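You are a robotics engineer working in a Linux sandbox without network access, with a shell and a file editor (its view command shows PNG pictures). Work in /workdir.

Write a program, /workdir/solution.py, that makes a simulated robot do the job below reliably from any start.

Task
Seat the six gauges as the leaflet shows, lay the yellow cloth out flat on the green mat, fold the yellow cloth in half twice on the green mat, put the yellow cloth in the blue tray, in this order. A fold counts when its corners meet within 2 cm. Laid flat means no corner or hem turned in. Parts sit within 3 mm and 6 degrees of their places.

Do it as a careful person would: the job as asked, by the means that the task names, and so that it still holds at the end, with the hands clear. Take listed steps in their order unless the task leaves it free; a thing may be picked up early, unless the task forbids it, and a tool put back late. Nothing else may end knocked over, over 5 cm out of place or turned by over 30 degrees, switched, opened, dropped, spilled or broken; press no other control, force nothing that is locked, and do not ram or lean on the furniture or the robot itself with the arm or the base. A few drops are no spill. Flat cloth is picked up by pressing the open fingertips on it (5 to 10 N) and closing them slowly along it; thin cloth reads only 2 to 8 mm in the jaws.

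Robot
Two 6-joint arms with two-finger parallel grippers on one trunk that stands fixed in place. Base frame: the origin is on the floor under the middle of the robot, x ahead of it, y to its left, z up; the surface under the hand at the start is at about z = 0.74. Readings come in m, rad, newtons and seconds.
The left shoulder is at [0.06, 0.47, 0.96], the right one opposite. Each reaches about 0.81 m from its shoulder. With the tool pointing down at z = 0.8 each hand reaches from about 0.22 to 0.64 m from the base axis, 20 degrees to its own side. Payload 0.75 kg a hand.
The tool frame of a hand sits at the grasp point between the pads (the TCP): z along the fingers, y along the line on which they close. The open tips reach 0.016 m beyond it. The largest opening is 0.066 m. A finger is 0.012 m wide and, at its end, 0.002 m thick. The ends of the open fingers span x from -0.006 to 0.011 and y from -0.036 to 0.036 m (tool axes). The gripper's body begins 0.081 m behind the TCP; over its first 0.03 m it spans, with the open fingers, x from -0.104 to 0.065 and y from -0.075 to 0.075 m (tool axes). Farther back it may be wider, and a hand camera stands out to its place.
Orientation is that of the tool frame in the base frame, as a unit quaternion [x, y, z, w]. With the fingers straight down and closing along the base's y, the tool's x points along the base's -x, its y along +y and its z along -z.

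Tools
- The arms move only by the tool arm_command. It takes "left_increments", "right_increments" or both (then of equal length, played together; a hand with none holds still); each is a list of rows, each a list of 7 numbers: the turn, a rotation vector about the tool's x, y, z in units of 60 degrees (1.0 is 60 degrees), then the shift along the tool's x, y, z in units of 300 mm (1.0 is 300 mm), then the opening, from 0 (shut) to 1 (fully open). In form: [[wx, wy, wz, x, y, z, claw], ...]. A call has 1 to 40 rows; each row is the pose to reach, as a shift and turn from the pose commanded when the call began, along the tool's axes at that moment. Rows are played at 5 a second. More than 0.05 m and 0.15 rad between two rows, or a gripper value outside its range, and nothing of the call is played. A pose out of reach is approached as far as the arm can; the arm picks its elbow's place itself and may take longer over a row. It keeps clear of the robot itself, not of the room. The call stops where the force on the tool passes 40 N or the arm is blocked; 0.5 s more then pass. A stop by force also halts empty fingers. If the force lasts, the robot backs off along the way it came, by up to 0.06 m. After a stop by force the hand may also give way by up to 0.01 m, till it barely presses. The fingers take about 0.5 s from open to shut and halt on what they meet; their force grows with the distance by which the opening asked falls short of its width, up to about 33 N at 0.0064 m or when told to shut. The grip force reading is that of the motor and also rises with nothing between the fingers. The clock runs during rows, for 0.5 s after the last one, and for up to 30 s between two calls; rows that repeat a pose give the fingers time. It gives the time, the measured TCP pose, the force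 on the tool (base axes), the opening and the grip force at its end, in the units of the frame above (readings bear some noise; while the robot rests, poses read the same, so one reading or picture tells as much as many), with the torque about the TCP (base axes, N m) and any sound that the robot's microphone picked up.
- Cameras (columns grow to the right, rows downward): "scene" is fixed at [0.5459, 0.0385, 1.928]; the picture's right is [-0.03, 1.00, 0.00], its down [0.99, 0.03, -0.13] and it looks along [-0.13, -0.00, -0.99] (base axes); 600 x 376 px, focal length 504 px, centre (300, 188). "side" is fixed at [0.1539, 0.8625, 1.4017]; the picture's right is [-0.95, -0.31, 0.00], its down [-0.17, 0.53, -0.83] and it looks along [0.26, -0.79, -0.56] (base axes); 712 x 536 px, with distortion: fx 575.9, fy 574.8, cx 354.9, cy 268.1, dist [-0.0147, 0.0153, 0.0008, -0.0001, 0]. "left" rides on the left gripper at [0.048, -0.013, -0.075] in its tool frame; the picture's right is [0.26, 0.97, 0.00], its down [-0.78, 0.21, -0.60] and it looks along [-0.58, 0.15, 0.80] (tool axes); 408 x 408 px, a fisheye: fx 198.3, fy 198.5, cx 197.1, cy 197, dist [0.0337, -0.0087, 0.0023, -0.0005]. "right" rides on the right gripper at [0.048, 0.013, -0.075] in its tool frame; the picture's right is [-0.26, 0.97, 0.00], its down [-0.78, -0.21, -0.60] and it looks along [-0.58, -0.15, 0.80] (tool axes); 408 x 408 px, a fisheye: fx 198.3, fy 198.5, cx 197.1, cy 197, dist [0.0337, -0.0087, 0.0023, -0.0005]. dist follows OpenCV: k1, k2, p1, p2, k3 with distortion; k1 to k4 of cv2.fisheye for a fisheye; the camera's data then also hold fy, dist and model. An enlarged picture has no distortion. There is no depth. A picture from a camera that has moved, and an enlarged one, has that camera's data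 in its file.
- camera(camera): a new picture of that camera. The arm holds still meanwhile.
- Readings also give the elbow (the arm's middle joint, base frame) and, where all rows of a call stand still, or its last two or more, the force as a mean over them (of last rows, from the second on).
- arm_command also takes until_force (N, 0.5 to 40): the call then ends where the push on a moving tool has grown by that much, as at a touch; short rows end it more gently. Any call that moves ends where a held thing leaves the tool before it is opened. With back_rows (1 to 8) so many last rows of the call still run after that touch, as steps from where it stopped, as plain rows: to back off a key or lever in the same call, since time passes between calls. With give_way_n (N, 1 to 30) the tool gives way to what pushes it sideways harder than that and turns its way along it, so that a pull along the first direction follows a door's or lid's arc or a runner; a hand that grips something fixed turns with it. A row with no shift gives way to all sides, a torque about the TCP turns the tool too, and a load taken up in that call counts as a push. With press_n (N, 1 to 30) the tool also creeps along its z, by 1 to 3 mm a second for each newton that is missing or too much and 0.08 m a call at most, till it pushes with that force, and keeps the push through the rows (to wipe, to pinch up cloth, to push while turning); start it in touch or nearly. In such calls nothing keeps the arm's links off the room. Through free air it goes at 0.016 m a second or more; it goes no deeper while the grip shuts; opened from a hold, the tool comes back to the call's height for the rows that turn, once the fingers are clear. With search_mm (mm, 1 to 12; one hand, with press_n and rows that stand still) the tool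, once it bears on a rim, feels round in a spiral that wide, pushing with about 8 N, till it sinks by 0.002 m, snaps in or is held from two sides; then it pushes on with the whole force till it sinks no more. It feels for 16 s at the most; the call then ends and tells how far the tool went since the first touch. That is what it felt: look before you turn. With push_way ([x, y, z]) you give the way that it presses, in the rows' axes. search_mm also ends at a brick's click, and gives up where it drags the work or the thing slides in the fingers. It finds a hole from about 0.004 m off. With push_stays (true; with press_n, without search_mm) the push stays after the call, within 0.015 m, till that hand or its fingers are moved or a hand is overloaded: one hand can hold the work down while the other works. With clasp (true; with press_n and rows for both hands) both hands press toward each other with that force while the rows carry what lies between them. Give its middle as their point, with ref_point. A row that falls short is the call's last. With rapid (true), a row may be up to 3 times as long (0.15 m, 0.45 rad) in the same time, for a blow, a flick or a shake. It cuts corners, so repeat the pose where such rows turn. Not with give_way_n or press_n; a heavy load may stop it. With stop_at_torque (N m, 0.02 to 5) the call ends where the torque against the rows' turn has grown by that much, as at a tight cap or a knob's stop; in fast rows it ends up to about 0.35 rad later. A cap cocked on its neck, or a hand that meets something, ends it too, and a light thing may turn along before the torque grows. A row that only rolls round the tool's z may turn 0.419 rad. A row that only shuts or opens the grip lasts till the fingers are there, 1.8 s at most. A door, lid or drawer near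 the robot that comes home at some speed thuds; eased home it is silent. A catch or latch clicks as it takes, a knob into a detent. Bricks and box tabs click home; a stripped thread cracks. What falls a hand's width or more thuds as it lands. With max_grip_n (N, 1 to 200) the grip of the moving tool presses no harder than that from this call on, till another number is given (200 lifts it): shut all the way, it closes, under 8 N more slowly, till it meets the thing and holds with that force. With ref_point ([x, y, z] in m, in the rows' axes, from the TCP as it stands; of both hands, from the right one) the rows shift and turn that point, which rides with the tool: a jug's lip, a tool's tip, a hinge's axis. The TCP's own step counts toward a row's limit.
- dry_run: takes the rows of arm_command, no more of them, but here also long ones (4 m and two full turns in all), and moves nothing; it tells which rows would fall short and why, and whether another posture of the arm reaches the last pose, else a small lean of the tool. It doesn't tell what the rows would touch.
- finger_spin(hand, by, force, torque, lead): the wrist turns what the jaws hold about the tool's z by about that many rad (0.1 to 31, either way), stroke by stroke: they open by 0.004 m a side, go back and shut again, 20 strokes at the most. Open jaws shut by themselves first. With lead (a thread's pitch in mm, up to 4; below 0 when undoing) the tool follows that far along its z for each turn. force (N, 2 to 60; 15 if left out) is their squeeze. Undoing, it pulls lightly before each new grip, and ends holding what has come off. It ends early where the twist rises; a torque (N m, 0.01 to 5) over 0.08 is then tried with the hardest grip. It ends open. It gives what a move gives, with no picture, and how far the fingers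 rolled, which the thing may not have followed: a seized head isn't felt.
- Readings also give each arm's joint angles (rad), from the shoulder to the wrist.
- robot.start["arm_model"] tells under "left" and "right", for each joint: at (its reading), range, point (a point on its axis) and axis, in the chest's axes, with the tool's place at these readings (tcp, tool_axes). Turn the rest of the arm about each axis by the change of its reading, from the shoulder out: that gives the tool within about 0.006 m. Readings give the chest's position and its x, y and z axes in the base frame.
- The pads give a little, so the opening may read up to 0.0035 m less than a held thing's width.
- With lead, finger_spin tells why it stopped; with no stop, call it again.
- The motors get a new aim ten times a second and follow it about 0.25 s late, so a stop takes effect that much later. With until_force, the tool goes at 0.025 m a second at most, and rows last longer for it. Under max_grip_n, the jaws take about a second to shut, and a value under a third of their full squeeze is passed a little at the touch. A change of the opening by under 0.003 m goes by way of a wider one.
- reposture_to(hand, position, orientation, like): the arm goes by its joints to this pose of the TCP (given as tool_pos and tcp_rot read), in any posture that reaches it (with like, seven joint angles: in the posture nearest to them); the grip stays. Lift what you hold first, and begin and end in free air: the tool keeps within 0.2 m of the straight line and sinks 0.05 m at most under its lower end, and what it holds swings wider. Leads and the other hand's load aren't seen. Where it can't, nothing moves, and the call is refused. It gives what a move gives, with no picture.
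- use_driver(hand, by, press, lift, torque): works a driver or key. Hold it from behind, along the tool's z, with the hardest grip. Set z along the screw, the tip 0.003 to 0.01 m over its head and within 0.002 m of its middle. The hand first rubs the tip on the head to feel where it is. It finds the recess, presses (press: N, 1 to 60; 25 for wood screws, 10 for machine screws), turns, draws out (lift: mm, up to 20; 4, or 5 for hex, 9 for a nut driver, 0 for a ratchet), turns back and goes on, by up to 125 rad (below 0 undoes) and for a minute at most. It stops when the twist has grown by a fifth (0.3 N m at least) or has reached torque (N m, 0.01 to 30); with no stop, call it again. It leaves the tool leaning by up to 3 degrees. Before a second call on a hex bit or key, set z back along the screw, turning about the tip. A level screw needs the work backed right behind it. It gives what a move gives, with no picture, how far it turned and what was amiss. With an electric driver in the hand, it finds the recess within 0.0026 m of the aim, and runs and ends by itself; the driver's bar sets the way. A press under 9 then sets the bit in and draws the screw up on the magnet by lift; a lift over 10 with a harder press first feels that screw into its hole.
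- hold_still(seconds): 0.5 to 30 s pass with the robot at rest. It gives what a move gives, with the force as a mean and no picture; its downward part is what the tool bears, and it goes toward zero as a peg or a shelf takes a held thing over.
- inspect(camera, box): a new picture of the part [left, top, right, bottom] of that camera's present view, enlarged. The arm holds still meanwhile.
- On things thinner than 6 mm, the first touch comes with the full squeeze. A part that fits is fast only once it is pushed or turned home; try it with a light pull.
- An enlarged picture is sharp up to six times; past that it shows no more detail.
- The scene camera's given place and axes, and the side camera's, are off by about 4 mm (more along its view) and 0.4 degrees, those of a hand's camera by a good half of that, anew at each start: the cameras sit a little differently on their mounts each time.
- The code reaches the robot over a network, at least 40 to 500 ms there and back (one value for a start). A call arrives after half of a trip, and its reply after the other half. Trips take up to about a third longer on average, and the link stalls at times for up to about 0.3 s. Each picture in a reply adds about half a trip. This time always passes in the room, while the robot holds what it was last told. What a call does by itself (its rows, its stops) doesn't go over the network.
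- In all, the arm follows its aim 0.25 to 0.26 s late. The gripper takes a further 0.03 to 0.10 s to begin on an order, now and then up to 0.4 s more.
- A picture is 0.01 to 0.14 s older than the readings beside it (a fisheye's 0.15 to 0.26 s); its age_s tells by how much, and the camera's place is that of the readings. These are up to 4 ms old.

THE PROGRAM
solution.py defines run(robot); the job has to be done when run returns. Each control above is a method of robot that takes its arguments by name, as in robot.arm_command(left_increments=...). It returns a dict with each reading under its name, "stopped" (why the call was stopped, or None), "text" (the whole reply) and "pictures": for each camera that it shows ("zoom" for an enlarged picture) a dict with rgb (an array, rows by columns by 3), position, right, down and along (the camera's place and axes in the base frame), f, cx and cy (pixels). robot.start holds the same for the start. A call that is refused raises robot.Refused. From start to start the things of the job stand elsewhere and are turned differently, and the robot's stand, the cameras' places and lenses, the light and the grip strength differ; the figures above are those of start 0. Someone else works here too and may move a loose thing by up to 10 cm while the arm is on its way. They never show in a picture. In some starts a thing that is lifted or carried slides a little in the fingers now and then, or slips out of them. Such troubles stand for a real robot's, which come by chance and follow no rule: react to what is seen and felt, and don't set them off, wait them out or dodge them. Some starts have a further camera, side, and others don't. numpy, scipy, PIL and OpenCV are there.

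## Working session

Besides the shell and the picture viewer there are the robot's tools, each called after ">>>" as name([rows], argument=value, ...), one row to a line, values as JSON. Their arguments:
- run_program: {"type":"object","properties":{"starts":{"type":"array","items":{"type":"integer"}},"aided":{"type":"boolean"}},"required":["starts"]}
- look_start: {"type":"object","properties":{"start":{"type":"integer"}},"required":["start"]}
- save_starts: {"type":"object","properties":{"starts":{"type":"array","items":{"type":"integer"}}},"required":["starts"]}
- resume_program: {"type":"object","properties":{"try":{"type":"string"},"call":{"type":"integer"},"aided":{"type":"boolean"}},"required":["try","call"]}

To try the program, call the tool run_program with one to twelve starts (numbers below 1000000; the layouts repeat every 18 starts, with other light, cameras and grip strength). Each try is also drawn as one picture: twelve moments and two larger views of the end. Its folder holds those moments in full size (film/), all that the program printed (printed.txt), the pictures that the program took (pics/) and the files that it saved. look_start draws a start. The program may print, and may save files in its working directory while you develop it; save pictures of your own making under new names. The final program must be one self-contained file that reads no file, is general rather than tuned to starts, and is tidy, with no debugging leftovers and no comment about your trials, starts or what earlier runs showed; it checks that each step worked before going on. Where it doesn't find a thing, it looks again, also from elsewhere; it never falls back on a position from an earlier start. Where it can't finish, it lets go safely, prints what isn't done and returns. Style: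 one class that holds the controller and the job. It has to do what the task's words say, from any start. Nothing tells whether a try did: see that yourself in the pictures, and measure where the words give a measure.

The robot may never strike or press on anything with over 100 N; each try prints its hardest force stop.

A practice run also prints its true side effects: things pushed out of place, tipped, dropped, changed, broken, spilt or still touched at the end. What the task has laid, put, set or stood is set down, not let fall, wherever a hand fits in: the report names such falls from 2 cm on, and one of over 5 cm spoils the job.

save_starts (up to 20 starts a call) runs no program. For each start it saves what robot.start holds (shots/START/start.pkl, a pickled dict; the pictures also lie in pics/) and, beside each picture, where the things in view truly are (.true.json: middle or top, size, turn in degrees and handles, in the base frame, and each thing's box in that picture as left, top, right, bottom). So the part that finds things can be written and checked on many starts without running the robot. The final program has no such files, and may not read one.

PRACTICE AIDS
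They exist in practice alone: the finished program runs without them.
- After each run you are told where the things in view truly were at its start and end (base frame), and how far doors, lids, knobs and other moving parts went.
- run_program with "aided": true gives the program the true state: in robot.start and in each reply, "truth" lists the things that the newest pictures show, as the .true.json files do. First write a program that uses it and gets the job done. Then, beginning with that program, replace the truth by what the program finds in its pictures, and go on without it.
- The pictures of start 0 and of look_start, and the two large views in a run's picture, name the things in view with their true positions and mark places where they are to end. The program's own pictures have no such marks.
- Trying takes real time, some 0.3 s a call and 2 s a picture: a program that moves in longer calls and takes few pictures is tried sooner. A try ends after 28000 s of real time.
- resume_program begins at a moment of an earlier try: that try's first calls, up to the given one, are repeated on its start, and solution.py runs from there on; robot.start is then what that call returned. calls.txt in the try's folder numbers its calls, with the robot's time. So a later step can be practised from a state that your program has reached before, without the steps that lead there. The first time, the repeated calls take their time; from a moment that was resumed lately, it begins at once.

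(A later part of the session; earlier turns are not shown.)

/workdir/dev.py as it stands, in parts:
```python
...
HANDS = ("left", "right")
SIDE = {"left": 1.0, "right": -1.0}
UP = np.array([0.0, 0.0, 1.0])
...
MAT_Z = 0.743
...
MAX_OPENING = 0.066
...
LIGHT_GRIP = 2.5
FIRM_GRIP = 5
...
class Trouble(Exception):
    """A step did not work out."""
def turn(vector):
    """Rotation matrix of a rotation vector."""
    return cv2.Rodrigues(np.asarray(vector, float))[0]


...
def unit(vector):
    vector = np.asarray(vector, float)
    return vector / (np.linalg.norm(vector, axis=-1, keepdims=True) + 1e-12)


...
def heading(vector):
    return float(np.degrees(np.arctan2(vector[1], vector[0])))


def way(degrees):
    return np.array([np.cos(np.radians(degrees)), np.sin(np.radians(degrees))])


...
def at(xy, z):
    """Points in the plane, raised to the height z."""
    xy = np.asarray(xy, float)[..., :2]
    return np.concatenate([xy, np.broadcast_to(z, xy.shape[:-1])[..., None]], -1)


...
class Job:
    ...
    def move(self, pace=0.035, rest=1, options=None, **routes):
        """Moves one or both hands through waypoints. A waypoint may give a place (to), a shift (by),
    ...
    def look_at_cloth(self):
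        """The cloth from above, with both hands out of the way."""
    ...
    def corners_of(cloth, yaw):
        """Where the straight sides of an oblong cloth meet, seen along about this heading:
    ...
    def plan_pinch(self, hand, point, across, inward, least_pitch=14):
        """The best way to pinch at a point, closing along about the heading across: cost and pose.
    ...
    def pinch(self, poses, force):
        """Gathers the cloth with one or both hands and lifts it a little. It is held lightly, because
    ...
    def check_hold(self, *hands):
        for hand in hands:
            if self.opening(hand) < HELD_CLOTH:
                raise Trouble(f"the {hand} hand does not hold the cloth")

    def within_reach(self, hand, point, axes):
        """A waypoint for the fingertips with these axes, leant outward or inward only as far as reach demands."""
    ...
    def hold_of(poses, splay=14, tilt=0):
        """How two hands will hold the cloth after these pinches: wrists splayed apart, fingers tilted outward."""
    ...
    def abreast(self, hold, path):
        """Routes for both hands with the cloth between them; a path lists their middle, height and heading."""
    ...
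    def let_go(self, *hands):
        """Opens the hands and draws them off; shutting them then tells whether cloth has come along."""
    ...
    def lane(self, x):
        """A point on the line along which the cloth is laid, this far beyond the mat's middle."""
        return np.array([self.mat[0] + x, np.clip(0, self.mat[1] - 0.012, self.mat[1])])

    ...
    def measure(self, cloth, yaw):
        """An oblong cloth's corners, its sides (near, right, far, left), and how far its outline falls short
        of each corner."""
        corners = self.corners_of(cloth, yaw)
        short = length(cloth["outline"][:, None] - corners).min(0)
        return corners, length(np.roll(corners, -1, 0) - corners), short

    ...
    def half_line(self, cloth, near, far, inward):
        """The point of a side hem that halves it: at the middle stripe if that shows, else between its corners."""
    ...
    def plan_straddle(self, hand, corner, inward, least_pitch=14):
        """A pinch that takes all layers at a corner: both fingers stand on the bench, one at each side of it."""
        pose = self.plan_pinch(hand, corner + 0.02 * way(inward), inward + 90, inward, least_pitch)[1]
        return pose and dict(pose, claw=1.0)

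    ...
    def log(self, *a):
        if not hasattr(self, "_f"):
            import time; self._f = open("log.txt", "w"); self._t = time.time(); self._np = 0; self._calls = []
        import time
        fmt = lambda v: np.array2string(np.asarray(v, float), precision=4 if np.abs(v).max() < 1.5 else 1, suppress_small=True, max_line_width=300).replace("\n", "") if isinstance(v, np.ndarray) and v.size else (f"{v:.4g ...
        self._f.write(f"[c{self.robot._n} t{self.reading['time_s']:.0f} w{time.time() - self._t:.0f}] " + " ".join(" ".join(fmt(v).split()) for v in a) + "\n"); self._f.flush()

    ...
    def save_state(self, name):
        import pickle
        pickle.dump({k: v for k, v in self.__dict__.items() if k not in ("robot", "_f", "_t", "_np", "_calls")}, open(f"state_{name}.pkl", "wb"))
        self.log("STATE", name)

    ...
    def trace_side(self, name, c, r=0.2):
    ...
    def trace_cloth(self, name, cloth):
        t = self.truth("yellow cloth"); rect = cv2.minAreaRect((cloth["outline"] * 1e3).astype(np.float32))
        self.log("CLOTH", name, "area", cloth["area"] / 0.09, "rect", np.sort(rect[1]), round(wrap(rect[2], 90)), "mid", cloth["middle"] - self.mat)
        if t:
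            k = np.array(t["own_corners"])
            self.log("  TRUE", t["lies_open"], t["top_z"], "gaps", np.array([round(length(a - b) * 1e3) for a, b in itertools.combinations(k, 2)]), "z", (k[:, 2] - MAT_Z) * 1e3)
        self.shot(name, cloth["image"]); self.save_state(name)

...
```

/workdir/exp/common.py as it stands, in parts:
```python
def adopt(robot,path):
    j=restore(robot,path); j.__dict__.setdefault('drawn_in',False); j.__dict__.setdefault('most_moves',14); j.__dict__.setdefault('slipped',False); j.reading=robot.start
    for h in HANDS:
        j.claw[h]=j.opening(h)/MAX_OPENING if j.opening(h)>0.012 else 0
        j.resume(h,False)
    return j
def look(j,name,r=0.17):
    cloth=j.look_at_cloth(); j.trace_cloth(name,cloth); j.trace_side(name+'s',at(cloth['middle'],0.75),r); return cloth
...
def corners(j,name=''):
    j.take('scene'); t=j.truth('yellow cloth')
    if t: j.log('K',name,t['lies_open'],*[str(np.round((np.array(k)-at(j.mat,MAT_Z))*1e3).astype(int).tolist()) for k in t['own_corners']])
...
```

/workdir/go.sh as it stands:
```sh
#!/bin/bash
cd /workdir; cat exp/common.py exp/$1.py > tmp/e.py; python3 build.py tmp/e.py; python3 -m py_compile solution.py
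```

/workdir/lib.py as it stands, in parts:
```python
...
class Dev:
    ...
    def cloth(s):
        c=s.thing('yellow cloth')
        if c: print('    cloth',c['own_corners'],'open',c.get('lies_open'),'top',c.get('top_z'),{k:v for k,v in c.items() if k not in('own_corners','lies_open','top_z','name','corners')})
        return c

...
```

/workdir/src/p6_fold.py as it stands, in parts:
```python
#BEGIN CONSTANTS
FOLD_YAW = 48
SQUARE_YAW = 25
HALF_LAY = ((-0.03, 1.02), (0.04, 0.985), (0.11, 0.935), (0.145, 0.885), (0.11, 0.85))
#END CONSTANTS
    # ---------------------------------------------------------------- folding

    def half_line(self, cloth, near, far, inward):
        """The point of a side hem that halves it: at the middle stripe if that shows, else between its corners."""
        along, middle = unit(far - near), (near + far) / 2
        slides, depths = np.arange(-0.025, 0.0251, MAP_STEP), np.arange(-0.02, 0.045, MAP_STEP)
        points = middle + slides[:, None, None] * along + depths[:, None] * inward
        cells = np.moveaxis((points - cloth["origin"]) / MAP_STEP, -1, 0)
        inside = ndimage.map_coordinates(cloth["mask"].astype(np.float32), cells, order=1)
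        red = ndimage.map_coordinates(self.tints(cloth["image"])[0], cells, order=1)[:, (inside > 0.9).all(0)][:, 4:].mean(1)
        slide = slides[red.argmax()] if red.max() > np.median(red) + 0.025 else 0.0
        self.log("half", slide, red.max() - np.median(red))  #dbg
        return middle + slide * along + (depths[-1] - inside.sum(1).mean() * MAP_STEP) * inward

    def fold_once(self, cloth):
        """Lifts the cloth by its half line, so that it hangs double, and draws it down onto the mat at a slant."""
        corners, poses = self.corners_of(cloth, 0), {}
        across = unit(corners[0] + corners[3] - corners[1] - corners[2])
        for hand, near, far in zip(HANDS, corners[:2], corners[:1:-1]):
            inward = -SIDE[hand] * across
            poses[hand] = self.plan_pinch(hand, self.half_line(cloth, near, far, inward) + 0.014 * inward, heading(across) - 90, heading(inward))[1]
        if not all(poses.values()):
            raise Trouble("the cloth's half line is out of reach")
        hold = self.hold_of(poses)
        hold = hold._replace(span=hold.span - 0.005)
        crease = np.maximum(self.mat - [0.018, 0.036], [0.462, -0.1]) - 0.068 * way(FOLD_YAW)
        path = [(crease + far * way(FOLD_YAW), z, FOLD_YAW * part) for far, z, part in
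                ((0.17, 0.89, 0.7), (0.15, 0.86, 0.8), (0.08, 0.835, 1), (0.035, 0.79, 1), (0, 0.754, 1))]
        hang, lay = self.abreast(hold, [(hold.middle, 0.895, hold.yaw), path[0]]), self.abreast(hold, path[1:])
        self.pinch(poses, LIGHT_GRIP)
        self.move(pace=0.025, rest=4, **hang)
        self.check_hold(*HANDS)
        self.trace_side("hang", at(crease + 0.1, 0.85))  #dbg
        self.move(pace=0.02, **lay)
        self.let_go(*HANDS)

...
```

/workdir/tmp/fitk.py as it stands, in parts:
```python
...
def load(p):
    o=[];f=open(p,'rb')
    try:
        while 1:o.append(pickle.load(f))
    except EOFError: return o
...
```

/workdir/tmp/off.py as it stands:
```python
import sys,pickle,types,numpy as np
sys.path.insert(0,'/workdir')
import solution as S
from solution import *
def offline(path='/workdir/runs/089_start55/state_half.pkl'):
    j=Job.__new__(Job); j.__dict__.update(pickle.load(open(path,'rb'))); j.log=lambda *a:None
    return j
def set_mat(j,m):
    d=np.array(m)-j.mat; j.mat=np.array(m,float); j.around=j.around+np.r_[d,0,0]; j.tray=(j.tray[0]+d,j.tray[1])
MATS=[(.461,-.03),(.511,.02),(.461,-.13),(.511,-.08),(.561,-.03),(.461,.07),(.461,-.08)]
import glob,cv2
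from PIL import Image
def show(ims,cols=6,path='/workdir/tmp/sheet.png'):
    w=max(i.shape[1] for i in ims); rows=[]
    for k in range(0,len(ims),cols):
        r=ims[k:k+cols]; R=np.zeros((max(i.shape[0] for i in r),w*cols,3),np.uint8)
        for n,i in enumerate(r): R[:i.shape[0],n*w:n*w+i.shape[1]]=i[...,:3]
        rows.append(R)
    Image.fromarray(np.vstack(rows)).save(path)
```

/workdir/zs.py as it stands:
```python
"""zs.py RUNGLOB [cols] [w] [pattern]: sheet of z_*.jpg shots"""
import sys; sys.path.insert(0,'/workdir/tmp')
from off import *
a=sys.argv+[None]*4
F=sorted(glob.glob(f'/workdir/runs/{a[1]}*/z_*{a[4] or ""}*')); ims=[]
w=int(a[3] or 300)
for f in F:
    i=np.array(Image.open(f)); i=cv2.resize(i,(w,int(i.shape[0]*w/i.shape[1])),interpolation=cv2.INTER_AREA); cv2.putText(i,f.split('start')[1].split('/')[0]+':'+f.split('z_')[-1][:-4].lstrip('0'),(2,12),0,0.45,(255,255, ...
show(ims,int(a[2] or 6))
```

>>> resume_program(try="078_start55", call=290, aided=true)

```text
start 55: the program ran to its end; ended at 629 s after 62 calls; force stops 0; side effects: none; picture: runs/098_start55/film.png
truly, at the start (base frame, m): green plug gauge middle [0.341, 0.231, 0.778], turned -74.0 degrees; orange plug gauge middle [0.33, 0.326, 0.778], turned -102.0 degrees; blue plug gauge middle [0.43, 0.564, 0.778], turned 67.0 degrees; black plug gauge middle [0.47, 0.445, 0.778], turned -1.0 degrees; small ring gauge middle [0.372, 0.417, 0.748], turned -155.0 degrees; large ring gauge middle [0.526, 0.507, 0.75], turned 5.0 degrees; yellow cloth middle [0.414, -0.378, 0.759], its own corners [[0.354, -0.329, 0.765], [0.393, -0.428, 0.742], [0.354, -0.422, 0.741], [0.449, -0.274, 0.741]], 19% lying open; green mat top [0.511, 0.02, 0.743], turned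 90.0 degrees; cloth tray top [0.636, -0.315, 0.744], turned -90.0 degrees; gauge stand middle [0.586, 0.355, 0.762], turned -90.0 degrees; blue tray middle [0.636, -0.315, 0.755], turned -90.0 degrees
truly, at the end (base frame, m): green plug gauge middle [0.614, 0.43, 0.792], turned 6.0 degrees; orange plug gauge middle [0.615, 0.382, 0.792], turned -141.0 degrees; blue plug gauge middle [0.616, 0.331, 0.792], turned 80.0 degrees; black plug gauge middle [0.617, 0.279, 0.792], turned -47.0 degrees; small ring gauge middle [0.56, 0.4, 0.778], turned -152.0 degrees; large ring gauge middle [0.561, 0.308, 0.78], turned -27.0 degrees; yellow cloth middle [0.543, -0.057, 0.749], its own corners [[0.64, -0.064, 0.761], [0.633, -0.069, 0.756], [0.632, -0.03, 0.747], [0.559, -0.058, 0.747]], 28% lying open; green mat top [0.511, 0.02, 0.743], turned 90.0 degrees; cloth tray top [0.636, -0.315, 0.744], turned -90.0 degrees
```

```bash
cd /workdir && grep -E "PINCH| K |reach|stopped|TRUE|CLOTH|\[\[|gaps|STATE" runs/098_start55/log.txt | cut -c1-260; python3 zs.py 098 5 240
```

```text
[c11 t552 w23] PINCH l3.0mm/3N r3.0mm/4N
[c19 t571 w54] K half 0.5 [129, -90, 20] [121, -96, 14] [-88, 107, 1] [-86, 107, 2]
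[c19 t571 w54] STATE half
[c28 t583 w69] mv 8 l:[0.43,0.129,0.761] e[5.9,-3.1,-0.5] F[-2,1,0] w5.0 g0.1 {'max_grip_n': 200} stopped in row 7 (left hand): the held thing left the tool; the commanded pose is now the measured one
[c31 t588 w81] PINCH l3.0mm/3N
[c33 t590 w86] gaps [3, 58, 14]
[c42 t603 w115] PINCH 3
[c47 t610 w130] K held 0.49 [128, -88, 20] [120, -95, 13] [-74, 111, 6] [-76, 111, 9]
[c49 t613 w137] K up 0.35 [128, -88, 20] [120, -95, 13] [25, 27, 78] [26, -14, 66]
[c52 t617 w151] K down 0.27 [131, -88, 18] [124, -94, 13] [125, -56, 4] [51, -82, 3]
[c60 t628 w169] CLOTH b area 0.2681 rect [158.7 162.9] -43 mid [ 0.0354 -0.0797]
[c60 t628 w169] TRUE 0.28 0.763 gaps [10. 38. 82. 40. 75. 78.] z [18. 13. 4. 4.]
[c60 t628 w169] STATE b
[c62 t628 w170] K quarter 0.28 [132, -89, 18] [125, -94, 13] [124, -55, 4] [51, -83, 4]
[c62 t628 w170] [[ 0.4372 -0.0637] [ 0.5469 -0.1636] [ 0.6578 -0.047 ] [ 0.5372 0.0552]] [0.1484 0.1609 0.1581 0.1553] [0.0013 0.0009 0.0154 0.0027]
[c62 t628 w170] STATE quarter
```

View /workdir/tmp/sheet.png

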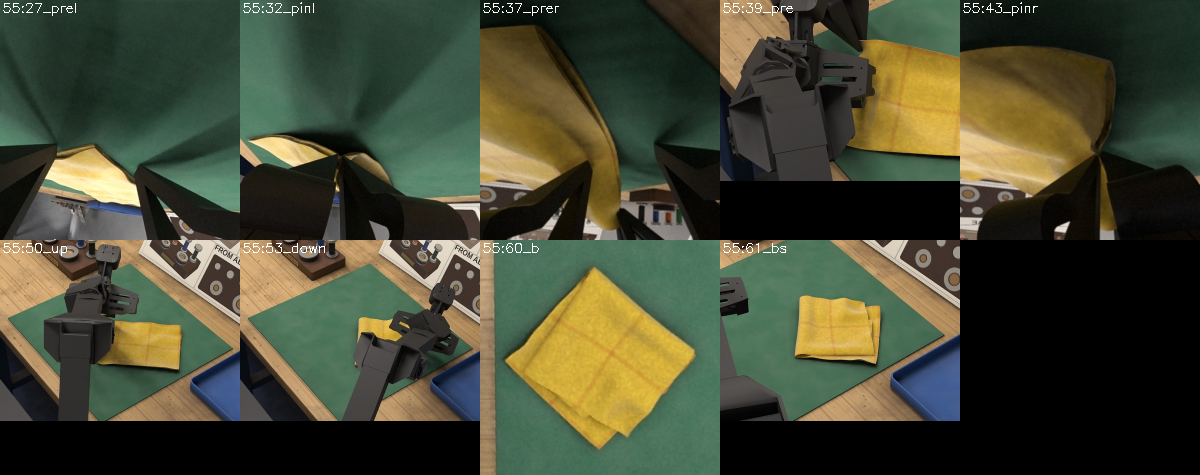

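```bash
cd /workdir && cat >> exp/common.py <<'EOF'
def drape_out(j,cloth,Y=0):
    corners_, poses = j.corners_of(cloth, 0), {}
    across = unit(corners_[0] + corners_[3] - corners_[1] - corners_[2])
    for hand, near, far in zip(HANDS, corners_[:2], corners_[:1:-1]):
        inward = -SIDE[hand] * across
        poses[hand] = j.plan_pinch(hand, j.half_line(cloth, near, far, inward) + 0.014 * inward, heading(across) - 90, heading(inward))[1]
        poses[hand]['claw']=0.04/MAX_OPENING
    hold = j.hold_of(poses); hold = hold._replace(span=hold.span - 0.005)
    crease=np.array([max(j.mat[0]-0.02,0.49),j.mat[1]])
    path=[(crease-far*way(Y),z,Y) for far,z in ((0.17,0.895),(0.15,0.865),(0.08,0.835),(0.035,0.79),(0,0.756))]
    hang=j.abreast(hold,[(hold.middle,0.895,hold.yaw),path[0]])
    lay=[j.abreast(j.hold_of(poses,14,t)._replace(span=hold.span),[p]) for p,t in zip(path[1:],(0,-10,-20,-30))]
    lay={h:[r[h][0] for r in lay] for h in HANDS}
    j.log('dirs',*[lay[h][-1]['axes'][:,2] for h in HANDS])
    j.pinch(poses, LIGHT_GRIP); j.move(pace=0.025, rest=4, **hang); j.check_hold(*HANDS)
    j.move(pace=0.02, **lay); j.let_go(*HANDS)
def flip(j,c,hand,arc=((0.12,0.055,0.1),(0.33,0.11,0.35),(0.6,0.11,0.6),(0.82,0.065,0.85),(0.96,0.03,1),(1,0.012,1))):
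    k=j.corners_of(c,0); s=SIDE[hand]; a,b=(k[0],k[1]) if s>0 else (k[1],k[0])
    yaw=heading(k[0]-k[1])-90
    pose=j.plan_straddle(hand,a,yaw-45*s)
    start=a+0.02*way(yaw-45*s); end=b+0.012*way(yaw+45*s)
    route=[j.within_reach(hand,at(start+p*(end-start),MAT_Z+h),turn(UP*np.radians(90*s*t))@pose['axes']) for p,h,t in arc]
    j.log('dirs',*[p['axes'][:,2] for p in route])
    j.pinch({hand:pose},LIGHT_GRIP)
    j.move(pace=0.02,**{hand:route[:3]}); corners(j,'up'); j.trace_side('up',at(c['middle'],0.8),0.15)
    j.move(pace=0.02,**{hand:route[3:]}); corners(j,'down'); j.trace_side('down',at(c['middle'],0.8),0.15)
    j.let_go(hand)
    c=look(j,'q',0.12); corners(j,'quarter'); j.log(*j.measure(c,0)); j.save_state('quarter')
EOF
sed -i 's/for p,t in zip(path\[1:\],(0,-10,-20,-30))/for p,t in zip(path[1:],(0,-10,-20,-30))/' exp/common.py
cat > exp/e45.py <<'EOF'
def run(robot):
    j=adopt(robot,'/workdir/runs/078_start55/state_b1.pkl')
    drape_out(j,j.look_at_cloth()); j.pics=True; c=look(j,'h'); corners(j,'half'); j.save_state('half')
    flip(j,c,'left')
EOF
./go.sh e45
```

```text
(no output)
```

>>> resume_program(try="078_start55", call=290, aided=true)

```text
start 55: the program ran to its end; ended at 606 s after 49 calls; force stops 0; side effects: none; picture: runs/099_start55/film.png
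truly, at the start (base frame, m): green plug gauge middle [0.341, 0.231, 0.778], turned -74.0 degrees; orange plug gauge middle [0.33, 0.326, 0.778], turned -102.0 degrees; blue plug gauge middle [0.43, 0.564, 0.778], turned 67.0 degrees; black plug gauge middle [0.47, 0.445, 0.778], turned -1.0 degrees; small ring gauge middle [0.372, 0.417, 0.748], turned -155.0 degrees; large ring gauge middle [0.526, 0.507, 0.75], turned 5.0 degrees; yellow cloth middle [0.414, -0.378, 0.759], its own corners [[0.354, -0.329, 0.765], [0.393, -0.428, 0.742], [0.354, -0.422, 0.741], [0.449, -0.274, 0.741]], 19% lying open; green mat top [0.511, 0.02, 0.743], turned 90.0 degrees; cloth tray top [0.636, -0.315, 0.744], turned -90.0 degrees; gauge stand middle [0.586, 0.355, 0.762], turned -90.0 degrees; blue tray middle [0.636, -0.315, 0.755], turned -90.0 degrees
truly, at the end (base frame, m): green plug gauge middle [0.614, 0.43, 0.792], turned 6.0 degrees; orange plug gauge middle [0.615, 0.382, 0.792], turned -141.0 degrees; blue plug gauge middle [0.616, 0.331, 0.792], turned 80.0 degrees; black plug gauge middle [0.617, 0.279, 0.792], turned -47.0 degrees; small ring gauge middle [0.56, 0.4, 0.778], turned -152.0 degrees; large ring gauge middle [0.561, 0.308, 0.78], turned -27.0 degrees; yellow cloth middle [0.418, -0.053, 0.752], its own corners [[0.361, -0.125, 0.745], [0.356, -0.121, 0.744], [0.357, -0.127, 0.753], [0.359, -0.125, 0.748]], 24% lying open; green mat top [0.511, 0.02, 0.743], turned 90.0 degrees; cloth tray top [0.636, -0.315, 0.744], turned -90.0 degrees
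```

```bash
cd /workdir && grep -E "PINCH| K |reach|stopped|TRUE|CLOTH|\[\[|gaps|STATE|dirs" runs/099_start55/log.txt | cut -c1-260; python3 zs.py 099 4 300
```

```text
[c3 t536 w1] dirs [-0.3643 -0.3303 -0.8707] [-0.2791 0.4166 -0.8652]
[c9 t548 w14] mv 8 l:[0.511,0.132,0.762] e[2.8,-3.8,-1.7] F[4,-1,2] w8.9 g0.0 r:[0.499,-0.136,0.763] e[2.5,2.7,-1.2] F[2,1,2] w12.2 g0.1 {'max_grip_n': 200} stopped in row 5 (right hand): the held thing left the tool; the commanded pose is now the measured one
[c12 t553 w23] PINCH l3.0mm/4N r3.0mm/3N
[c21 t571 w59] CLOTH h area 0.4981 rect [155. 299.] 0 mid [-0.0801 0.0018]
[c21 t571 w59] TRUE 0.5 0.755 gaps [ 3. 294. 294. 296. 296. 3.] z [1. 2. 3. 1.]
[c21 t571 w59] STATE h
[c24 t571 w61] K half 0.5 [-147, -149, 1] [-145, -151, 2] [-147, 145, 3] [-145, 145, 1]
[c24 t571 w61] STATE half
[c24 t571 w61] dirs [ 0.1956 -0.1424 -0.9703] [ 0.2352 -0.0567 -0.9703] [ 0.239 0.0376 -0.9703] [ 0.3382 -0.1069 -0.935 ] [ 0.3872 -0.2397 -0.8903] [ 0.4051 -0.2826 -0.8695]
[c30 t582 w73] mv 8 l:[0.363,0.16,0.761] e[-3.0,-3.7,-2.6] F[-2,3,1] w4.0 g0.0 {'max_grip_n': 200} stopped in row 7 (left hand): the held thing left the tool; the commanded pose is now the measured one
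[c33 t587 w83] PINCH l2.3mm/3N
[c36 t590 w93] K up 0.31 [-147, -150, 1] [-146, -144, 3] [-150, -35, 115] [-150, -34, 115]
[c39 t594 w102] K down 0.24 [-147, -150, 1] [-152, -147, 1] [-152, -146, 20] [-152, -150, 17]
[c47 t605 w115] CLOTH q area 0.2293 rect [139.8 152.1] 1 mid [-0.0803 -0.0791]
[c47 t605 w115] TRUE 0.24 0.778 gaps [ 6. 9. 4. 11. 6. 6.] z [ 2. 1. 10. 5.]
[c47 t605 w115] STATE q
[c49 t605 w116] K quarter 0.24 [-147, -150, 2] [-152, -146, 1] [-151, -152, 10] [-149, -150, 5]
[c49 t605 w116] [[ 0.353 0.0138] [ 0.353 -0.1228] [ 0.5058 -0.1205] [ 0.5006 0.0141]] [0.1366 0.1528 0.1347 0.1476] [0.0034 0.0042 0.0033 0.0006]
[c49 t605 w116] STATE quarter
```

View /workdir/tmp/sheet.png

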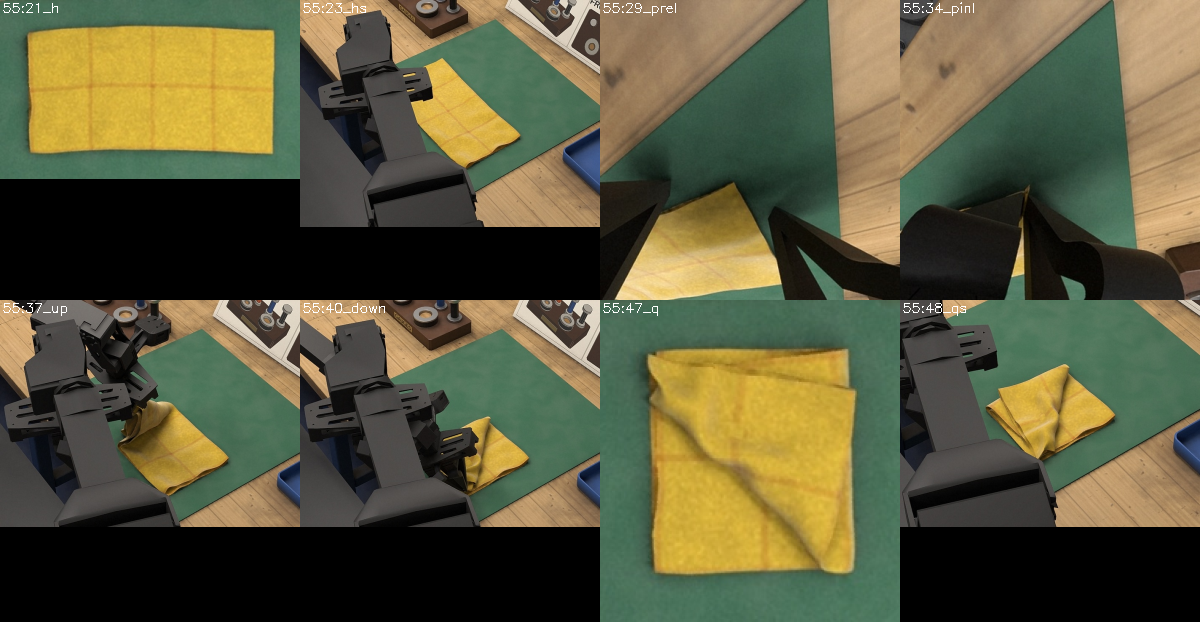

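```bash
cd /workdir && python3 - <<'EOF'
import re
s=open('src/p6_fold.py').read()
half=s[s.index('    def half_line'):s.index('    def fold_once')]
open('src/p6_fold.py','w').write('''#BEGIN CONSTANTS
DRAPE_CURVE = ((0.17, 0.152, 0), (0.15, 0.122, 0), (0.08, 0.092, -10), (0.035, 0.047, -20), (0, 0.013, -30))
TURN_OVER_CURVE = ((0.12, 0.055, 0.1), (0.33, 0.11, 0.35), (0.6, 0.11, 0.6), (0.82, 0.065, 0.85), (0.96, 0.03, 1), (1, 0.012, 1))
TRAY_CURVE = ((0.1, 0.27), (0.1, 0.215), (0.07, 0.175), (0.005, 0.115), (-0.05, 0.06), (-0.085, 0.022))
#END CONSTANTS
    # ---------------------------------------------------------------- folding the cloth and putting it away

'''+half+'''    def folding_hand(self):
        """The hand that can reach both ends of the cloth once it is folded in half."""
        return HANDS[int(self.mat[1] < -0.055)]

    def fold_once(self, cloth):
        """Lifts the cloth by its half line, so that it hangs double, and lays it outward with its hems toward the robot."""
        corners, poses = self.corners_of(cloth, 0), {}
        across = unit(corners[0] + corners[3] - corners[1] - corners[2])
        for hand, near, far in zip(HANDS, corners[:2], corners[:1:-1]):
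            inward = -SIDE[hand] * across
            pose = self.plan_pinch(hand, self.half_line(cloth, near, far, inward) + 0.014 * inward, heading(across) - 90, heading(inward))[1]
            if not pose:
                raise Trouble("the cloth's half line is out of reach")
            poses[hand] = dict(pose, claw=0.04 / MAX_OPENING)
        hold = self.hold_of(poses)
        crease = np.array([max(self.mat[0] - 0.02, 0.49),
                           np.clip(0.03 * SIDE[self.folding_hand()], self.mat[1] - 0.025, self.mat[1] + 0.025)])
        steps = [(self.hold_of(poses, 14, tilt), (crease - [back, 0], MAT_Z + height, 0)) for back, height, tilt in DRAPE_CURVE]
        steps = [self.abreast(held._replace(span=hold.span - 0.005), [place])
                 for held, place in [(hold, (hold.middle, MAT_Z + 0.152, hold.yaw))] + steps]
        self.pinch(poses, LIGHT_GRIP)
        self.move(pace=0.025, rest=4, **{hand: [step[hand][0] for step in steps[:2]] for hand in HANDS})
        self.check_hold(*HANDS)
        self.move(pace=0.02, **{hand: [step[hand][0] for step in steps[2:]] for hand in HANDS})
        self.let_go(*HANDS)

    def plan_straddle(self, hand, corner, inward, depth):
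        """A pinch that takes all layers at a corner: both fingers stand on the bench, one at each side of it."""
        pose = self.plan_pinch(hand, corner + depth * way(inward), inward + 90, inward)[1]
        if not pose:
            raise Trouble("the cloth's corner is out of reach")
        return dict(pose, claw=1.0)

    def fold_again(self, cloth, curve=TURN_OVER_CURVE, bulge=0.0):
        """Takes both hem corners at one end of the strip, and turns them over onto those at the other end."""
        hand, corners = self.folding_hand(), self.corners_of(cloth, 0)
        side, yaw = SIDE[hand], heading(corners[0] - corners[1]) - 90
        start, end = corners[:2][::side]
        pose = self.plan_straddle(hand, start, yaw - 45 * side, 0.02)
        start, end = start + 0.02 * way(yaw - 45 * side), end + 0.012 * way(yaw + 45 * side)
        route = [self.within_reach(hand, at(start + part * (end - start) + bulge * np.sin(np.pi * part) * way(yaw), MAT_Z + height), turn(UP * np.pi / 2 * side * turned) @ pose["axes"])
                 for part, height, turned in curve]
        self.pinch({hand: pose}, LIGHT_GRIP)
        self.move(pace=0.02, **{hand: route})
        self.check_hold(hand)
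        self.let_go(hand)

    def put_away(self, cloth):
        """Takes the folded cloth by its four corners, and draws it down into the tray."""
        corners, side = self.corners_of(cloth, 0), SIDE[self.folding_hand()]
        corner, apex = corners[[1, 3] if side > 0 else [0, 2]]
        inward, (middle, yaw) = heading(apex - corner), self.tray
        pose = self.plan_straddle("right", corner, inward, 0.022)
        lift = [self.within_reach("right", at(corner + part * (apex - corner), MAT_Z + height), pose["axes"])
                for part, height in ((0.3, 0.1), (0.6, 0.18), (0.8, 0.27))]
        axes = turn(UP * np.radians(yaw + 45 * side - inward)) @ pose["axes"]
        lay = [self.within_reach("right", at(middle + far * way(yaw + 45 * side), MAT_Z + height), axes) for far, height in TRAY_CURVE]
        self.pinch({"right": pose}, FIRM_GRIP)
        self.move(pace=0.025, right=lift)
        self.check_hold("right")
        self.trace_side("up", at(cloth["middle"], 0.9), 0.15)  #dbg
        self.move(pace=0.03, rest=4, right=lay[:2])
        self.trace_side("over", at(middle, 0.85), 0.15)  #dbg
        self.move(pace=0.02, right=lay[2:])
        self.let_go("right")
''')
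EOF
cat > exp/e46.py <<'EOF'
def run(robot):
    j=adopt(robot,'/workdir/runs/099_start55/state_quarter.pkl'); j.pics=True
    j.put_away(j.look_at_cloth())
    c=look(j,'t',0.12); corners(j,'tray'); j.log(*j.measure(c,0),j.tray[0]); j.save_state('tray')
EOF
./go.sh e46; tail -1 runs/099_start55/calls.txt
```

```text
339 606.2 s camera
```

>>> resume_program(try="099_start55", call=339, aided=true)

```text
start 55: the program ran to its end; ended at 648 s after 25 calls; force stops 0; side effects: none; picture: runs/100_start55/film.png
truly, at the start (base frame, m): green plug gauge middle [0.341, 0.231, 0.778], turned -74.0 degrees; orange plug gauge middle [0.33, 0.326, 0.778], turned -102.0 degrees; blue plug gauge middle [0.43, 0.564, 0.778], turned 67.0 degrees; black plug gauge middle [0.47, 0.445, 0.778], turned -1.0 degrees; small ring gauge middle [0.372, 0.417, 0.748], turned -155.0 degrees; large ring gauge middle [0.526, 0.507, 0.75], turned 5.0 degrees; yellow cloth middle [0.414, -0.378, 0.759], its own corners [[0.354, -0.329, 0.765], [0.393, -0.428, 0.742], [0.354, -0.422, 0.741], [0.449, -0.274, 0.741]], 19% lying open; green mat top [0.511, 0.02, 0.743], turned 90.0 degrees; cloth tray top [0.636, -0.315, 0.744], turned -90.0 degrees; gauge stand middle [0.586, 0.355, 0.762], turned -90.0 degrees; blue tray middle [0.636, -0.315, 0.755], turned -90.0 degrees
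truly, at the end (base frame, m): green plug gauge middle [0.614, 0.43, 0.792], turned 6.0 degrees; orange plug gauge middle [0.615, 0.382, 0.792], turned -141.0 degrees; blue plug gauge middle [0.616, 0.331, 0.792], turned 80.0 degrees; black plug gauge middle [0.617, 0.279, 0.792], turned -47.0 degrees; small ring gauge middle [0.56, 0.4, 0.778], turned -152.0 degrees; large ring gauge middle [0.561, 0.308, 0.78], turned -27.0 degrees; yellow cloth middle [0.623, -0.323, 0.758], its own corners [[0.553, -0.379, 0.75], [0.559, -0.383, 0.745], [0.558, -0.392, 0.764], [0.564, -0.388, 0.758]], 23% lying open; green mat top [0.511, 0.02, 0.743], turned 90.0 degrees; cloth tray top [0.636, -0.315, 0.744], turned -90.0 degrees
```

```bash
cd /workdir && grep -E "PINCH| K |reach|TRUE|CLOTH|\[\[|gaps|dirs" runs/100_start55/log.txt | cut -c1-260; python3 zs.py 100 3 400
```

```text
[c10 t620 w23] PINCH r4.6mm/4N
[c23 t647 w66] CLOTH t area 0.1988 rect [142.5 143. ] -4 mid [ 0.1311 -0.3458]
[c23 t647 w66] TRUE 0.23 0.788 gaps [ 9. 20. 16. 21. 15. 9.] z [ 7. 2. 21. 15.]
[c25 t647 w67] K tray 0.23 [45, -404, 7] [51, -408, 2] [50, -417, 21] [56, -413, 15]
[c25 t647 w67] [[ 0.5788 -0.2488] [ 0.5689 -0.3663] [ 0.697 -0.3994] [ 0.7136 -0.2604]] [0.1179 0.1323 0.1399 0.1353] [0.0048 0.0003 0.0052 0.0032] [ 0.6345 -0.3088]
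```

View /workdir/tmp/sheet.png

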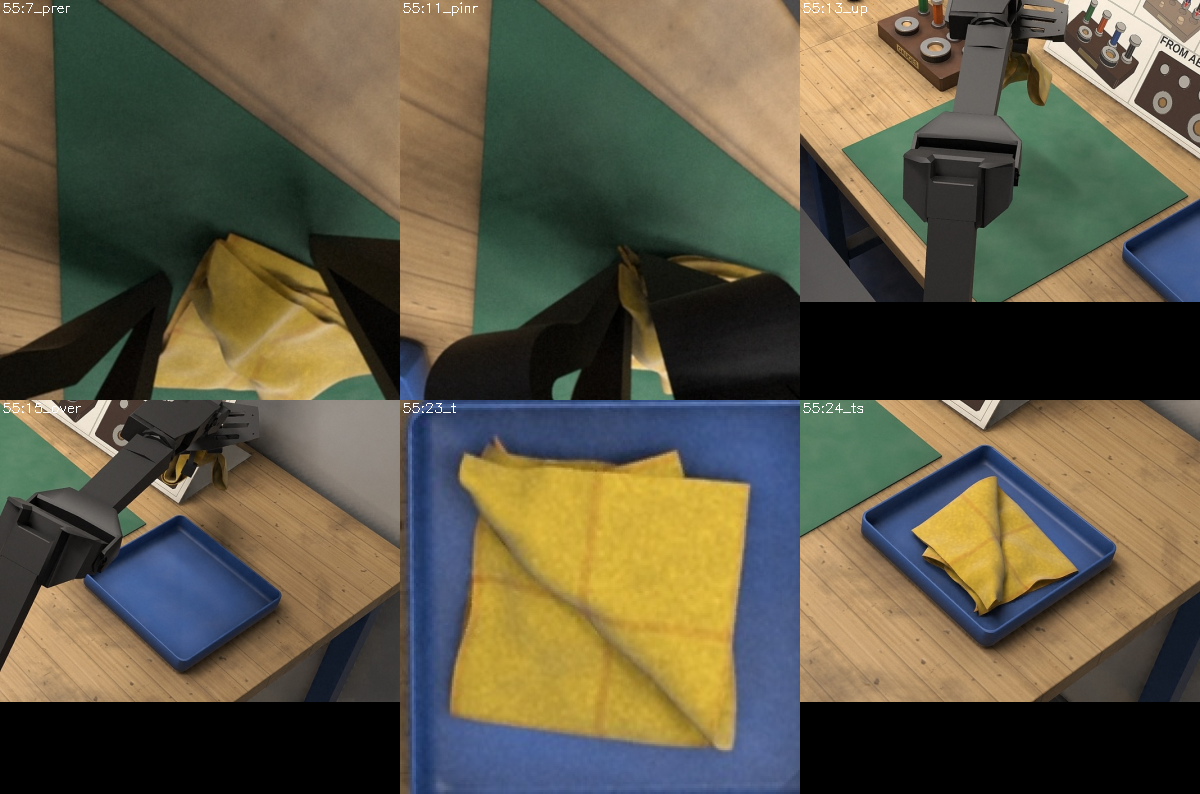

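```bash
cd /workdir && cat > exp/e47.py <<'EOF'
def run(robot):
    import json
    V=json.load(open('/workdir/tmp/variant.json'))
    j=adopt(robot,'/workdir/runs/099_start55/state_half.pkl')
    j.fold_again(j.look_at_cloth(),**V)
    c=j.look_at_cloth(); j.trace_cloth('q',c); corners(j,'quarter'); j.save_state('quarter')
EOF
./go.sh e47; echo '{"curve":[[0.08,0.06,0.1],[0.25,0.115,0.3],[0.5,0.138,0.55],[0.75,0.115,0.85],[0.92,0.065,1],[0.99,0.03,1],[1,0.012,1]]}' > tmp/variant.json
```

```text
(no output)
```

>>> resume_program(try="099_start55", call=314, aided=true)

```text
start 55: the program crashed; ended at 573 s after 2 calls; force stops 0; side effects: none; picture: runs/101_start55/film.png
truly, at the start (base frame, m): green plug gauge middle [0.341, 0.231, 0.778], turned -74.0 degrees; orange plug gauge middle [0.33, 0.326, 0.778], turned -102.0 degrees; blue plug gauge middle [0.43, 0.564, 0.778], turned 67.0 degrees; black plug gauge middle [0.47, 0.445, 0.778], turned -1.0 degrees; small ring gauge middle [0.372, 0.417, 0.748], turned -155.0 degrees; large ring gauge middle [0.526, 0.507, 0.75], turned 5.0 degrees; yellow cloth middle [0.414, -0.378, 0.759], its own corners [[0.354, -0.329, 0.765], [0.393, -0.428, 0.742], [0.354, -0.422, 0.741], [0.449, -0.274, 0.741]], 19% lying open; green mat top [0.511, 0.02, 0.743], turned 90.0 degrees; cloth tray top [0.636, -0.315, 0.744], turned -90.0 degrees; gauge stand middle [0.586, 0.355, 0.762], turned -90.0 degrees; blue tray middle [0.636, -0.315, 0.755], turned -90.0 degrees
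truly, at the end (base frame, m): green plug gauge middle [0.614, 0.43, 0.792], turned 6.0 degrees; orange plug gauge middle [0.615, 0.382, 0.792], turned -141.0 degrees; blue plug gauge middle [0.616, 0.331, 0.792], turned 80.0 degrees; black plug gauge middle [0.617, 0.279, 0.792], turned -47.0 degrees; small ring gauge middle [0.56, 0.4, 0.778], turned -152.0 degrees; large ring gauge middle [0.561, 0.308, 0.78], turned -27.0 degrees; yellow cloth middle [0.427, 0.021, 0.746], its own corners [[0.361, -0.124, 0.744], [0.363, -0.126, 0.745], [0.361, 0.17, 0.746], [0.363, 0.17, 0.744]], 50% lying open; green mat top [0.511, 0.02, 0.743], turned 90.0 degrees; cloth tray top [0.636, -0.315, 0.744], turned -90.0 degrees
Traceback (most recent call last):
  File "solution.py", line 1967, in run
    j.fold_again(j.look_at_cloth(),**V)
    ~~~~~~~~~~~~^^^^^^^^^^^^^^^^^^^^^^^
  File "solution.py", line 1736, in fold_again
    start, end = corners[:2][::side]
                 ~~~~~~~~~~~^^^^^^^^
TypeError: slice indices must be integers or None or have an __index__ method
```

```bash
cd /workdir; echo '{"bulge":0.035}' > tmp/variant.json
```

```text
(no output)
```

>>> resume_program(try="099_start55", call=314, aided=true)

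```text
start 55: the program crashed; ended at 573 s after 2 calls; force stops 0; side effects: none; picture: runs/102_start55/film.png
truly, at the start (base frame, m): green plug gauge middle [0.341, 0.231, 0.778], turned -74.0 degrees; orange plug gauge middle [0.33, 0.326, 0.778], turned -102.0 degrees; blue plug gauge middle [0.43, 0.564, 0.778], turned 67.0 degrees; black plug gauge middle [0.47, 0.445, 0.778], turned -1.0 degrees; small ring gauge middle [0.372, 0.417, 0.748], turned -155.0 degrees; large ring gauge middle [0.526, 0.507, 0.75], turned 5.0 degrees; yellow cloth middle [0.414, -0.378, 0.759], its own corners [[0.354, -0.329, 0.765], [0.393, -0.428, 0.742], [0.354, -0.422, 0.741], [0.449, -0.274, 0.741]], 19% lying open; green mat top [0.511, 0.02, 0.743], turned 90.0 degrees; cloth tray top [0.636, -0.315, 0.744], turned -90.0 degrees; gauge stand middle [0.586, 0.355, 0.762], turned -90.0 degrees; blue tray middle [0.636, -0.315, 0.755], turned -90.0 degrees
truly, at the end (base frame, m): green plug gauge middle [0.614, 0.43, 0.792], turned 6.0 degrees; orange plug gauge middle [0.615, 0.382, 0.792], turned -141.0 degrees; blue plug gauge middle [0.616, 0.331, 0.792], turned 80.0 degrees; black plug gauge middle [0.617, 0.279, 0.792], turned -47.0 degrees; small ring gauge middle [0.56, 0.4, 0.778], turned -152.0 degrees; large ring gauge middle [0.561, 0.308, 0.78], turned -27.0 degrees; yellow cloth middle [0.427, 0.021, 0.746], its own corners [[0.361, -0.124, 0.744], [0.363, -0.126, 0.745], [0.361, 0.17, 0.746], [0.363, 0.17, 0.744]], 50% lying open; green mat top [0.511, 0.02, 0.743], turned 90.0 degrees; cloth tray top [0.636, -0.315, 0.744], turned -90.0 degrees
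Traceback (most recent call last):
  File "solution.py", line 1967, in run
    j.fold_again(j.look_at_cloth(),**V)
    ~~~~~~~~~~~~^^^^^^^^^^^^^^^^^^^^^^^
  File "solution.py", line 1736, in fold_again
    start, end = corners[:2][::side]
                 ~~~~~~~~~~~^^^^^^^^
TypeError: slice indices must be integers or None or have an __index__ method
```

```bash
cd /workdir; echo '{"curve":[[0.12,0.05,0.1],[0.33,0.075,0.35],[0.6,0.075,0.6],[0.85,0.055,0.85],[1.0,0.03,1],[1,0.012,1]]}' > tmp/variant.json
```

```text
(no output)
```

>>> resume_program(try="099_start55", call=314, aided=true)

```text
start 55: the program crashed; ended at 573 s after 2 calls; force stops 0; side effects: none; picture: runs/103_start55/film.png
truly, at the start (base frame, m): green plug gauge middle [0.341, 0.231, 0.778], turned -74.0 degrees; orange plug gauge middle [0.33, 0.326, 0.778], turned -102.0 degrees; blue plug gauge middle [0.43, 0.564, 0.778], turned 67.0 degrees; black plug gauge middle [0.47, 0.445, 0.778], turned -1.0 degrees; small ring gauge middle [0.372, 0.417, 0.748], turned -155.0 degrees; large ring gauge middle [0.526, 0.507, 0.75], turned 5.0 degrees; yellow cloth middle [0.414, -0.378, 0.759], its own corners [[0.354, -0.329, 0.765], [0.393, -0.428, 0.742], [0.354, -0.422, 0.741], [0.449, -0.274, 0.741]], 19% lying open; green mat top [0.511, 0.02, 0.743], turned 90.0 degrees; cloth tray top [0.636, -0.315, 0.744], turned -90.0 degrees; gauge stand middle [0.586, 0.355, 0.762], turned -90.0 degrees; blue tray middle [0.636, -0.315, 0.755], turned -90.0 degrees
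truly, at the end (base frame, m): green plug gauge middle [0.614, 0.43, 0.792], turned 6.0 degrees; orange plug gauge middle [0.615, 0.382, 0.792], turned -141.0 degrees; blue plug gauge middle [0.616, 0.331, 0.792], turned 80.0 degrees; black plug gauge middle [0.617, 0.279, 0.792], turned -47.0 degrees; small ring gauge middle [0.56, 0.4, 0.778], turned -152.0 degrees; large ring gauge middle [0.561, 0.308, 0.78], turned -27.0 degrees; yellow cloth middle [0.427, 0.021, 0.746], its own corners [[0.361, -0.124, 0.744], [0.363, -0.126, 0.745], [0.361, 0.17, 0.746], [0.363, 0.17, 0.744]], 50% lying open; green mat top [0.511, 0.02, 0.743], turned 90.0 degrees; cloth tray top [0.636, -0.315, 0.744], turned -90.0 degrees
Traceback (most recent call last):
  File "solution.py", line 1967, in run
    j.fold_again(j.look_at_cloth(),**V)
    ~~~~~~~~~~~~^^^^^^^^^^^^^^^^^^^^^^^
  File "solution.py", line 1736, in fold_again
    start, end = corners[:2][::side]
                 ~~~~~~~~~~~^^^^^^^^
TypeError: slice indices must be integers or None or have an __index__ method
```

```bash
cd /workdir && grep -hE "PINCH| K |TRUE" runs/10[123]_start55/log.txt | cut -c1-200; python3 zs.py "10[123]" 3 300
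```

```text
Traceback (most recent call last):
  File "/workdir/zs.py", line 9, in <module>
    show(ims,int(a[2] or 6))
    ~~~~^^^^^^^^^^^^^^^^^^^^
  File "/workdir/tmp/off.py", line 14, in show
    w=max(i.shape[1] for i in ims); rows=[]
ValueError: max() iterable argument is empty
```

```bash
cd /workdir && sed -i 's/start, end = corners\[:2\]\[::side\]/start, end = corners[:2] if hand == "left" else corners[1::-1]/' src/p6_fold.py && ./go.sh e47 && cat > tmp/k2.py <<'EOF'
from off import *
j=offline('/workdir/runs/099_start55/state_half.pkl')
out=[]
d=lambda q:(round(heading(-q['axes'][:,0])),round(np.degrees(np.arccos(-q['axes'][2,2]))))
j.pinch=lambda p,f: out.append('P'+str([d(q) for q in p.values()]))
j.move=lambda **k: out.append('M'+str([round(np.degrees(np.arccos(-k[h][-1]['axes'][2,2]))) for h in HANDS if h in k]))
for n in ('check_hold','let_go','trace_side','flatten'): setattr(j,n,lambda *a,**k:None)
j.half_line=lambda c,n,f,i:(n+f)/2
def rect(c,a,b,y=0): return np.array([c+s*a/2*way(y)+t*b/2*way(y+90) for s,t in ((-1,1),(-1,-1),(1,-1),(1,1))])
for m in MATS:
  set_mat(j,m); s=SIDE[j.folding_hand()]
  crease=np.array([max(j.mat[0]-0.02,0.49),np.clip(0.03*s,j.mat[1]-0.025,j.mat[1]+0.025)])
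  for e,y in ((np.zeros(2),0),(np.array([0.012,-0.012*s]),4*s)):
    for f,k in ((j.fold_once,rect(j.lane(max(-0.145,0.325-j.mat[0]))+[0.15,0]+e,.3,.3,y)),(j.fold_again,rect(crease-[0.06,0]+e,.15,.3,y)),(j.put_away,rect(crease-[0.06,0.075*s]+e,.15,.15,y))):
      j.corners_of=lambda c,y,k=k:k
      try: f({'middle':k.mean(0)})
      except Trouble as t: out.append('!!'+str(t))
      out.append('|')
    print(m,' '.join(out).replace(', ',',')); out.clear()
EOF
cd tmp; python3 k2.py
```

```text
(0.461, -0.03) P[(-91,14),(91,14)] M[14,14] M[29,29] | P[(-43,14)] M[39] | P[(47,14)] M[27] M[27] M[14] |
(0.461, -0.03) P[(-87,14),(94,14)] M[14,14] M[29,29] | P[(-39,14)] M[48] | P[(49,14)] M[27] M[27] M[14] |
(0.511, 0.02) P[(-91,14),(92,14)] M[14,14] M[29,30] | P[(-44,14)] M[30] | P[(45,14)] M[33] M[43] M[14] |
(0.511, 0.02) P[(-86,14),(95,14)] M[14,14] M[29,30] | P[(-41,14)] M[37] | P[(47,14)] M[33] M[43] M[14] |
(0.461, -0.13) !!the left hand cannot reach [0.49 0.03 0.76] | P[(72,14)] M[16] | P[(128,26)] M[33] M[28] M[26] |
(0.461, -0.13) !!the left hand cannot reach [0.49 0.03 0.76] | P[(63,14)] M[21] | P[(118,32)] M[39] M[33] M[32] |
(0.511, -0.08) P[(-87,23),(89,14)] M[14,14] M[32,30] | P[(57,14)] M[24] | P[(110,35)] M[44] M[48] M[35] |
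(0.511, -0.08) P[(-95,35),(85,14)] M[14,14] M[32,30] | P[(43,14)] M[31] | P[(100,38)] M[45] M[52] M[38] |
(0.561, -0.03) P[(-91,35),(91,17)] M[14,14] M[31,30] | P[(-43,14)] M[47] | P[(42,14)] M[35] M[54] M[14] |
(0.561, -0.03) P[(-87,35),(89,26)] M[14,14] M[31,30] | !!the left hand cannot reach [ 0.44 -0.15  0.77] | P[(50,14)] M[36] M[53] M[14] |
(0.461, 0.07) P[(-89,14),(88,14)] M[14,14] M[30,31] | P[(-43,14)] M[26] | P[(46,14)] M[36] M[35] M[14] |
(0.461, 0.07) P[(-85,14),(96,14)] M[14,14] M[30,31] | P[(-39,14)] M[32] | P[(48,14)] M[35] M[36] M[14] |
(0.461, -0.08) P[(-90,14),(91,14)] M[14,14] M[32,30] | P[(57,14)] M[24] | P[(111,35)] M[44] M[38] M[35] |
(0.461, -0.08) P[(-93,14),(88,14)] M[14,14] M[32,30] | P[(43,14)] M[31] | P[(100,38)] M[45] M[43] M[38] |
```

```bash
cd /workdir; echo '{"curve":[[0.08,0.06,0.1],[0.25,0.115,0.3],[0.5,0.138,0.55],[0.75,0.115,0.85],[0.92,0.065,1],[0.99,0.03,1],[1,0.012,1]]}' > tmp/variant.json
```

```text
(no output)
```

>>> resume_program(try="099_start55", call=314, aided=true)

```text
start 55: the program ran to its end; ended at 604 s after 20 calls; force stops 0; side effects: none; picture: runs/104_start55/film.png
truly, at the start (base frame, m): green plug gauge middle [0.341, 0.231, 0.778], turned -74.0 degrees; orange plug gauge middle [0.33, 0.326, 0.778], turned -102.0 degrees; blue plug gauge middle [0.43, 0.564, 0.778], turned 67.0 degrees; black plug gauge middle [0.47, 0.445, 0.778], turned -1.0 degrees; small ring gauge middle [0.372, 0.417, 0.748], turned -155.0 degrees; large ring gauge middle [0.526, 0.507, 0.75], turned 5.0 degrees; yellow cloth middle [0.414, -0.378, 0.759], its own corners [[0.354, -0.329, 0.765], [0.393, -0.428, 0.742], [0.354, -0.422, 0.741], [0.449, -0.274, 0.741]], 19% lying open;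 green mat top [0.511, 0.02, 0.743], turned 90.0 degrees; cloth tray top [0.636, -0.315, 0.744], turned -90.0 degrees; gauge stand middle [0.586, 0.355, 0.762], turned -90.0 degrees; blue tray middle [0.636, -0.315, 0.755], turned -90.0 degrees
truly, at the end (base frame, m): green plug gauge middle [0.614, 0.43, 0.792], turned 6.0 degrees; orange plug gauge middle [0.615, 0.382, 0.792], turned -141.0 degrees; blue plug gauge middle [0.616, 0.331, 0.792], turned 80.0 degrees; black plug gauge middle [0.617, 0.279, 0.792], turned -47.0 degrees; small ring gauge middle [0.56, 0.4, 0.778], turned -152.0 degrees; large ring gauge middle [0.561, 0.308, 0.78], turned -27.0 degrees; yellow cloth middle [0.414, -0.021, 0.75], its own corners [[0.359, -0.121, 0.744], [0.361, -0.122, 0.745], [0.355, -0.123, 0.761], [0.353, 0.151, 0.754]], 36% lying open; green mat top [0.511, 0.02, 0.743], turned 90.0 degrees; cloth tray top [0.636, -0.315, 0.744], turned -90.0 degrees
```

```bash
cd /workdir; echo '{"bulge":0.035}' > tmp/variant.json
```

```text
(no output)
```

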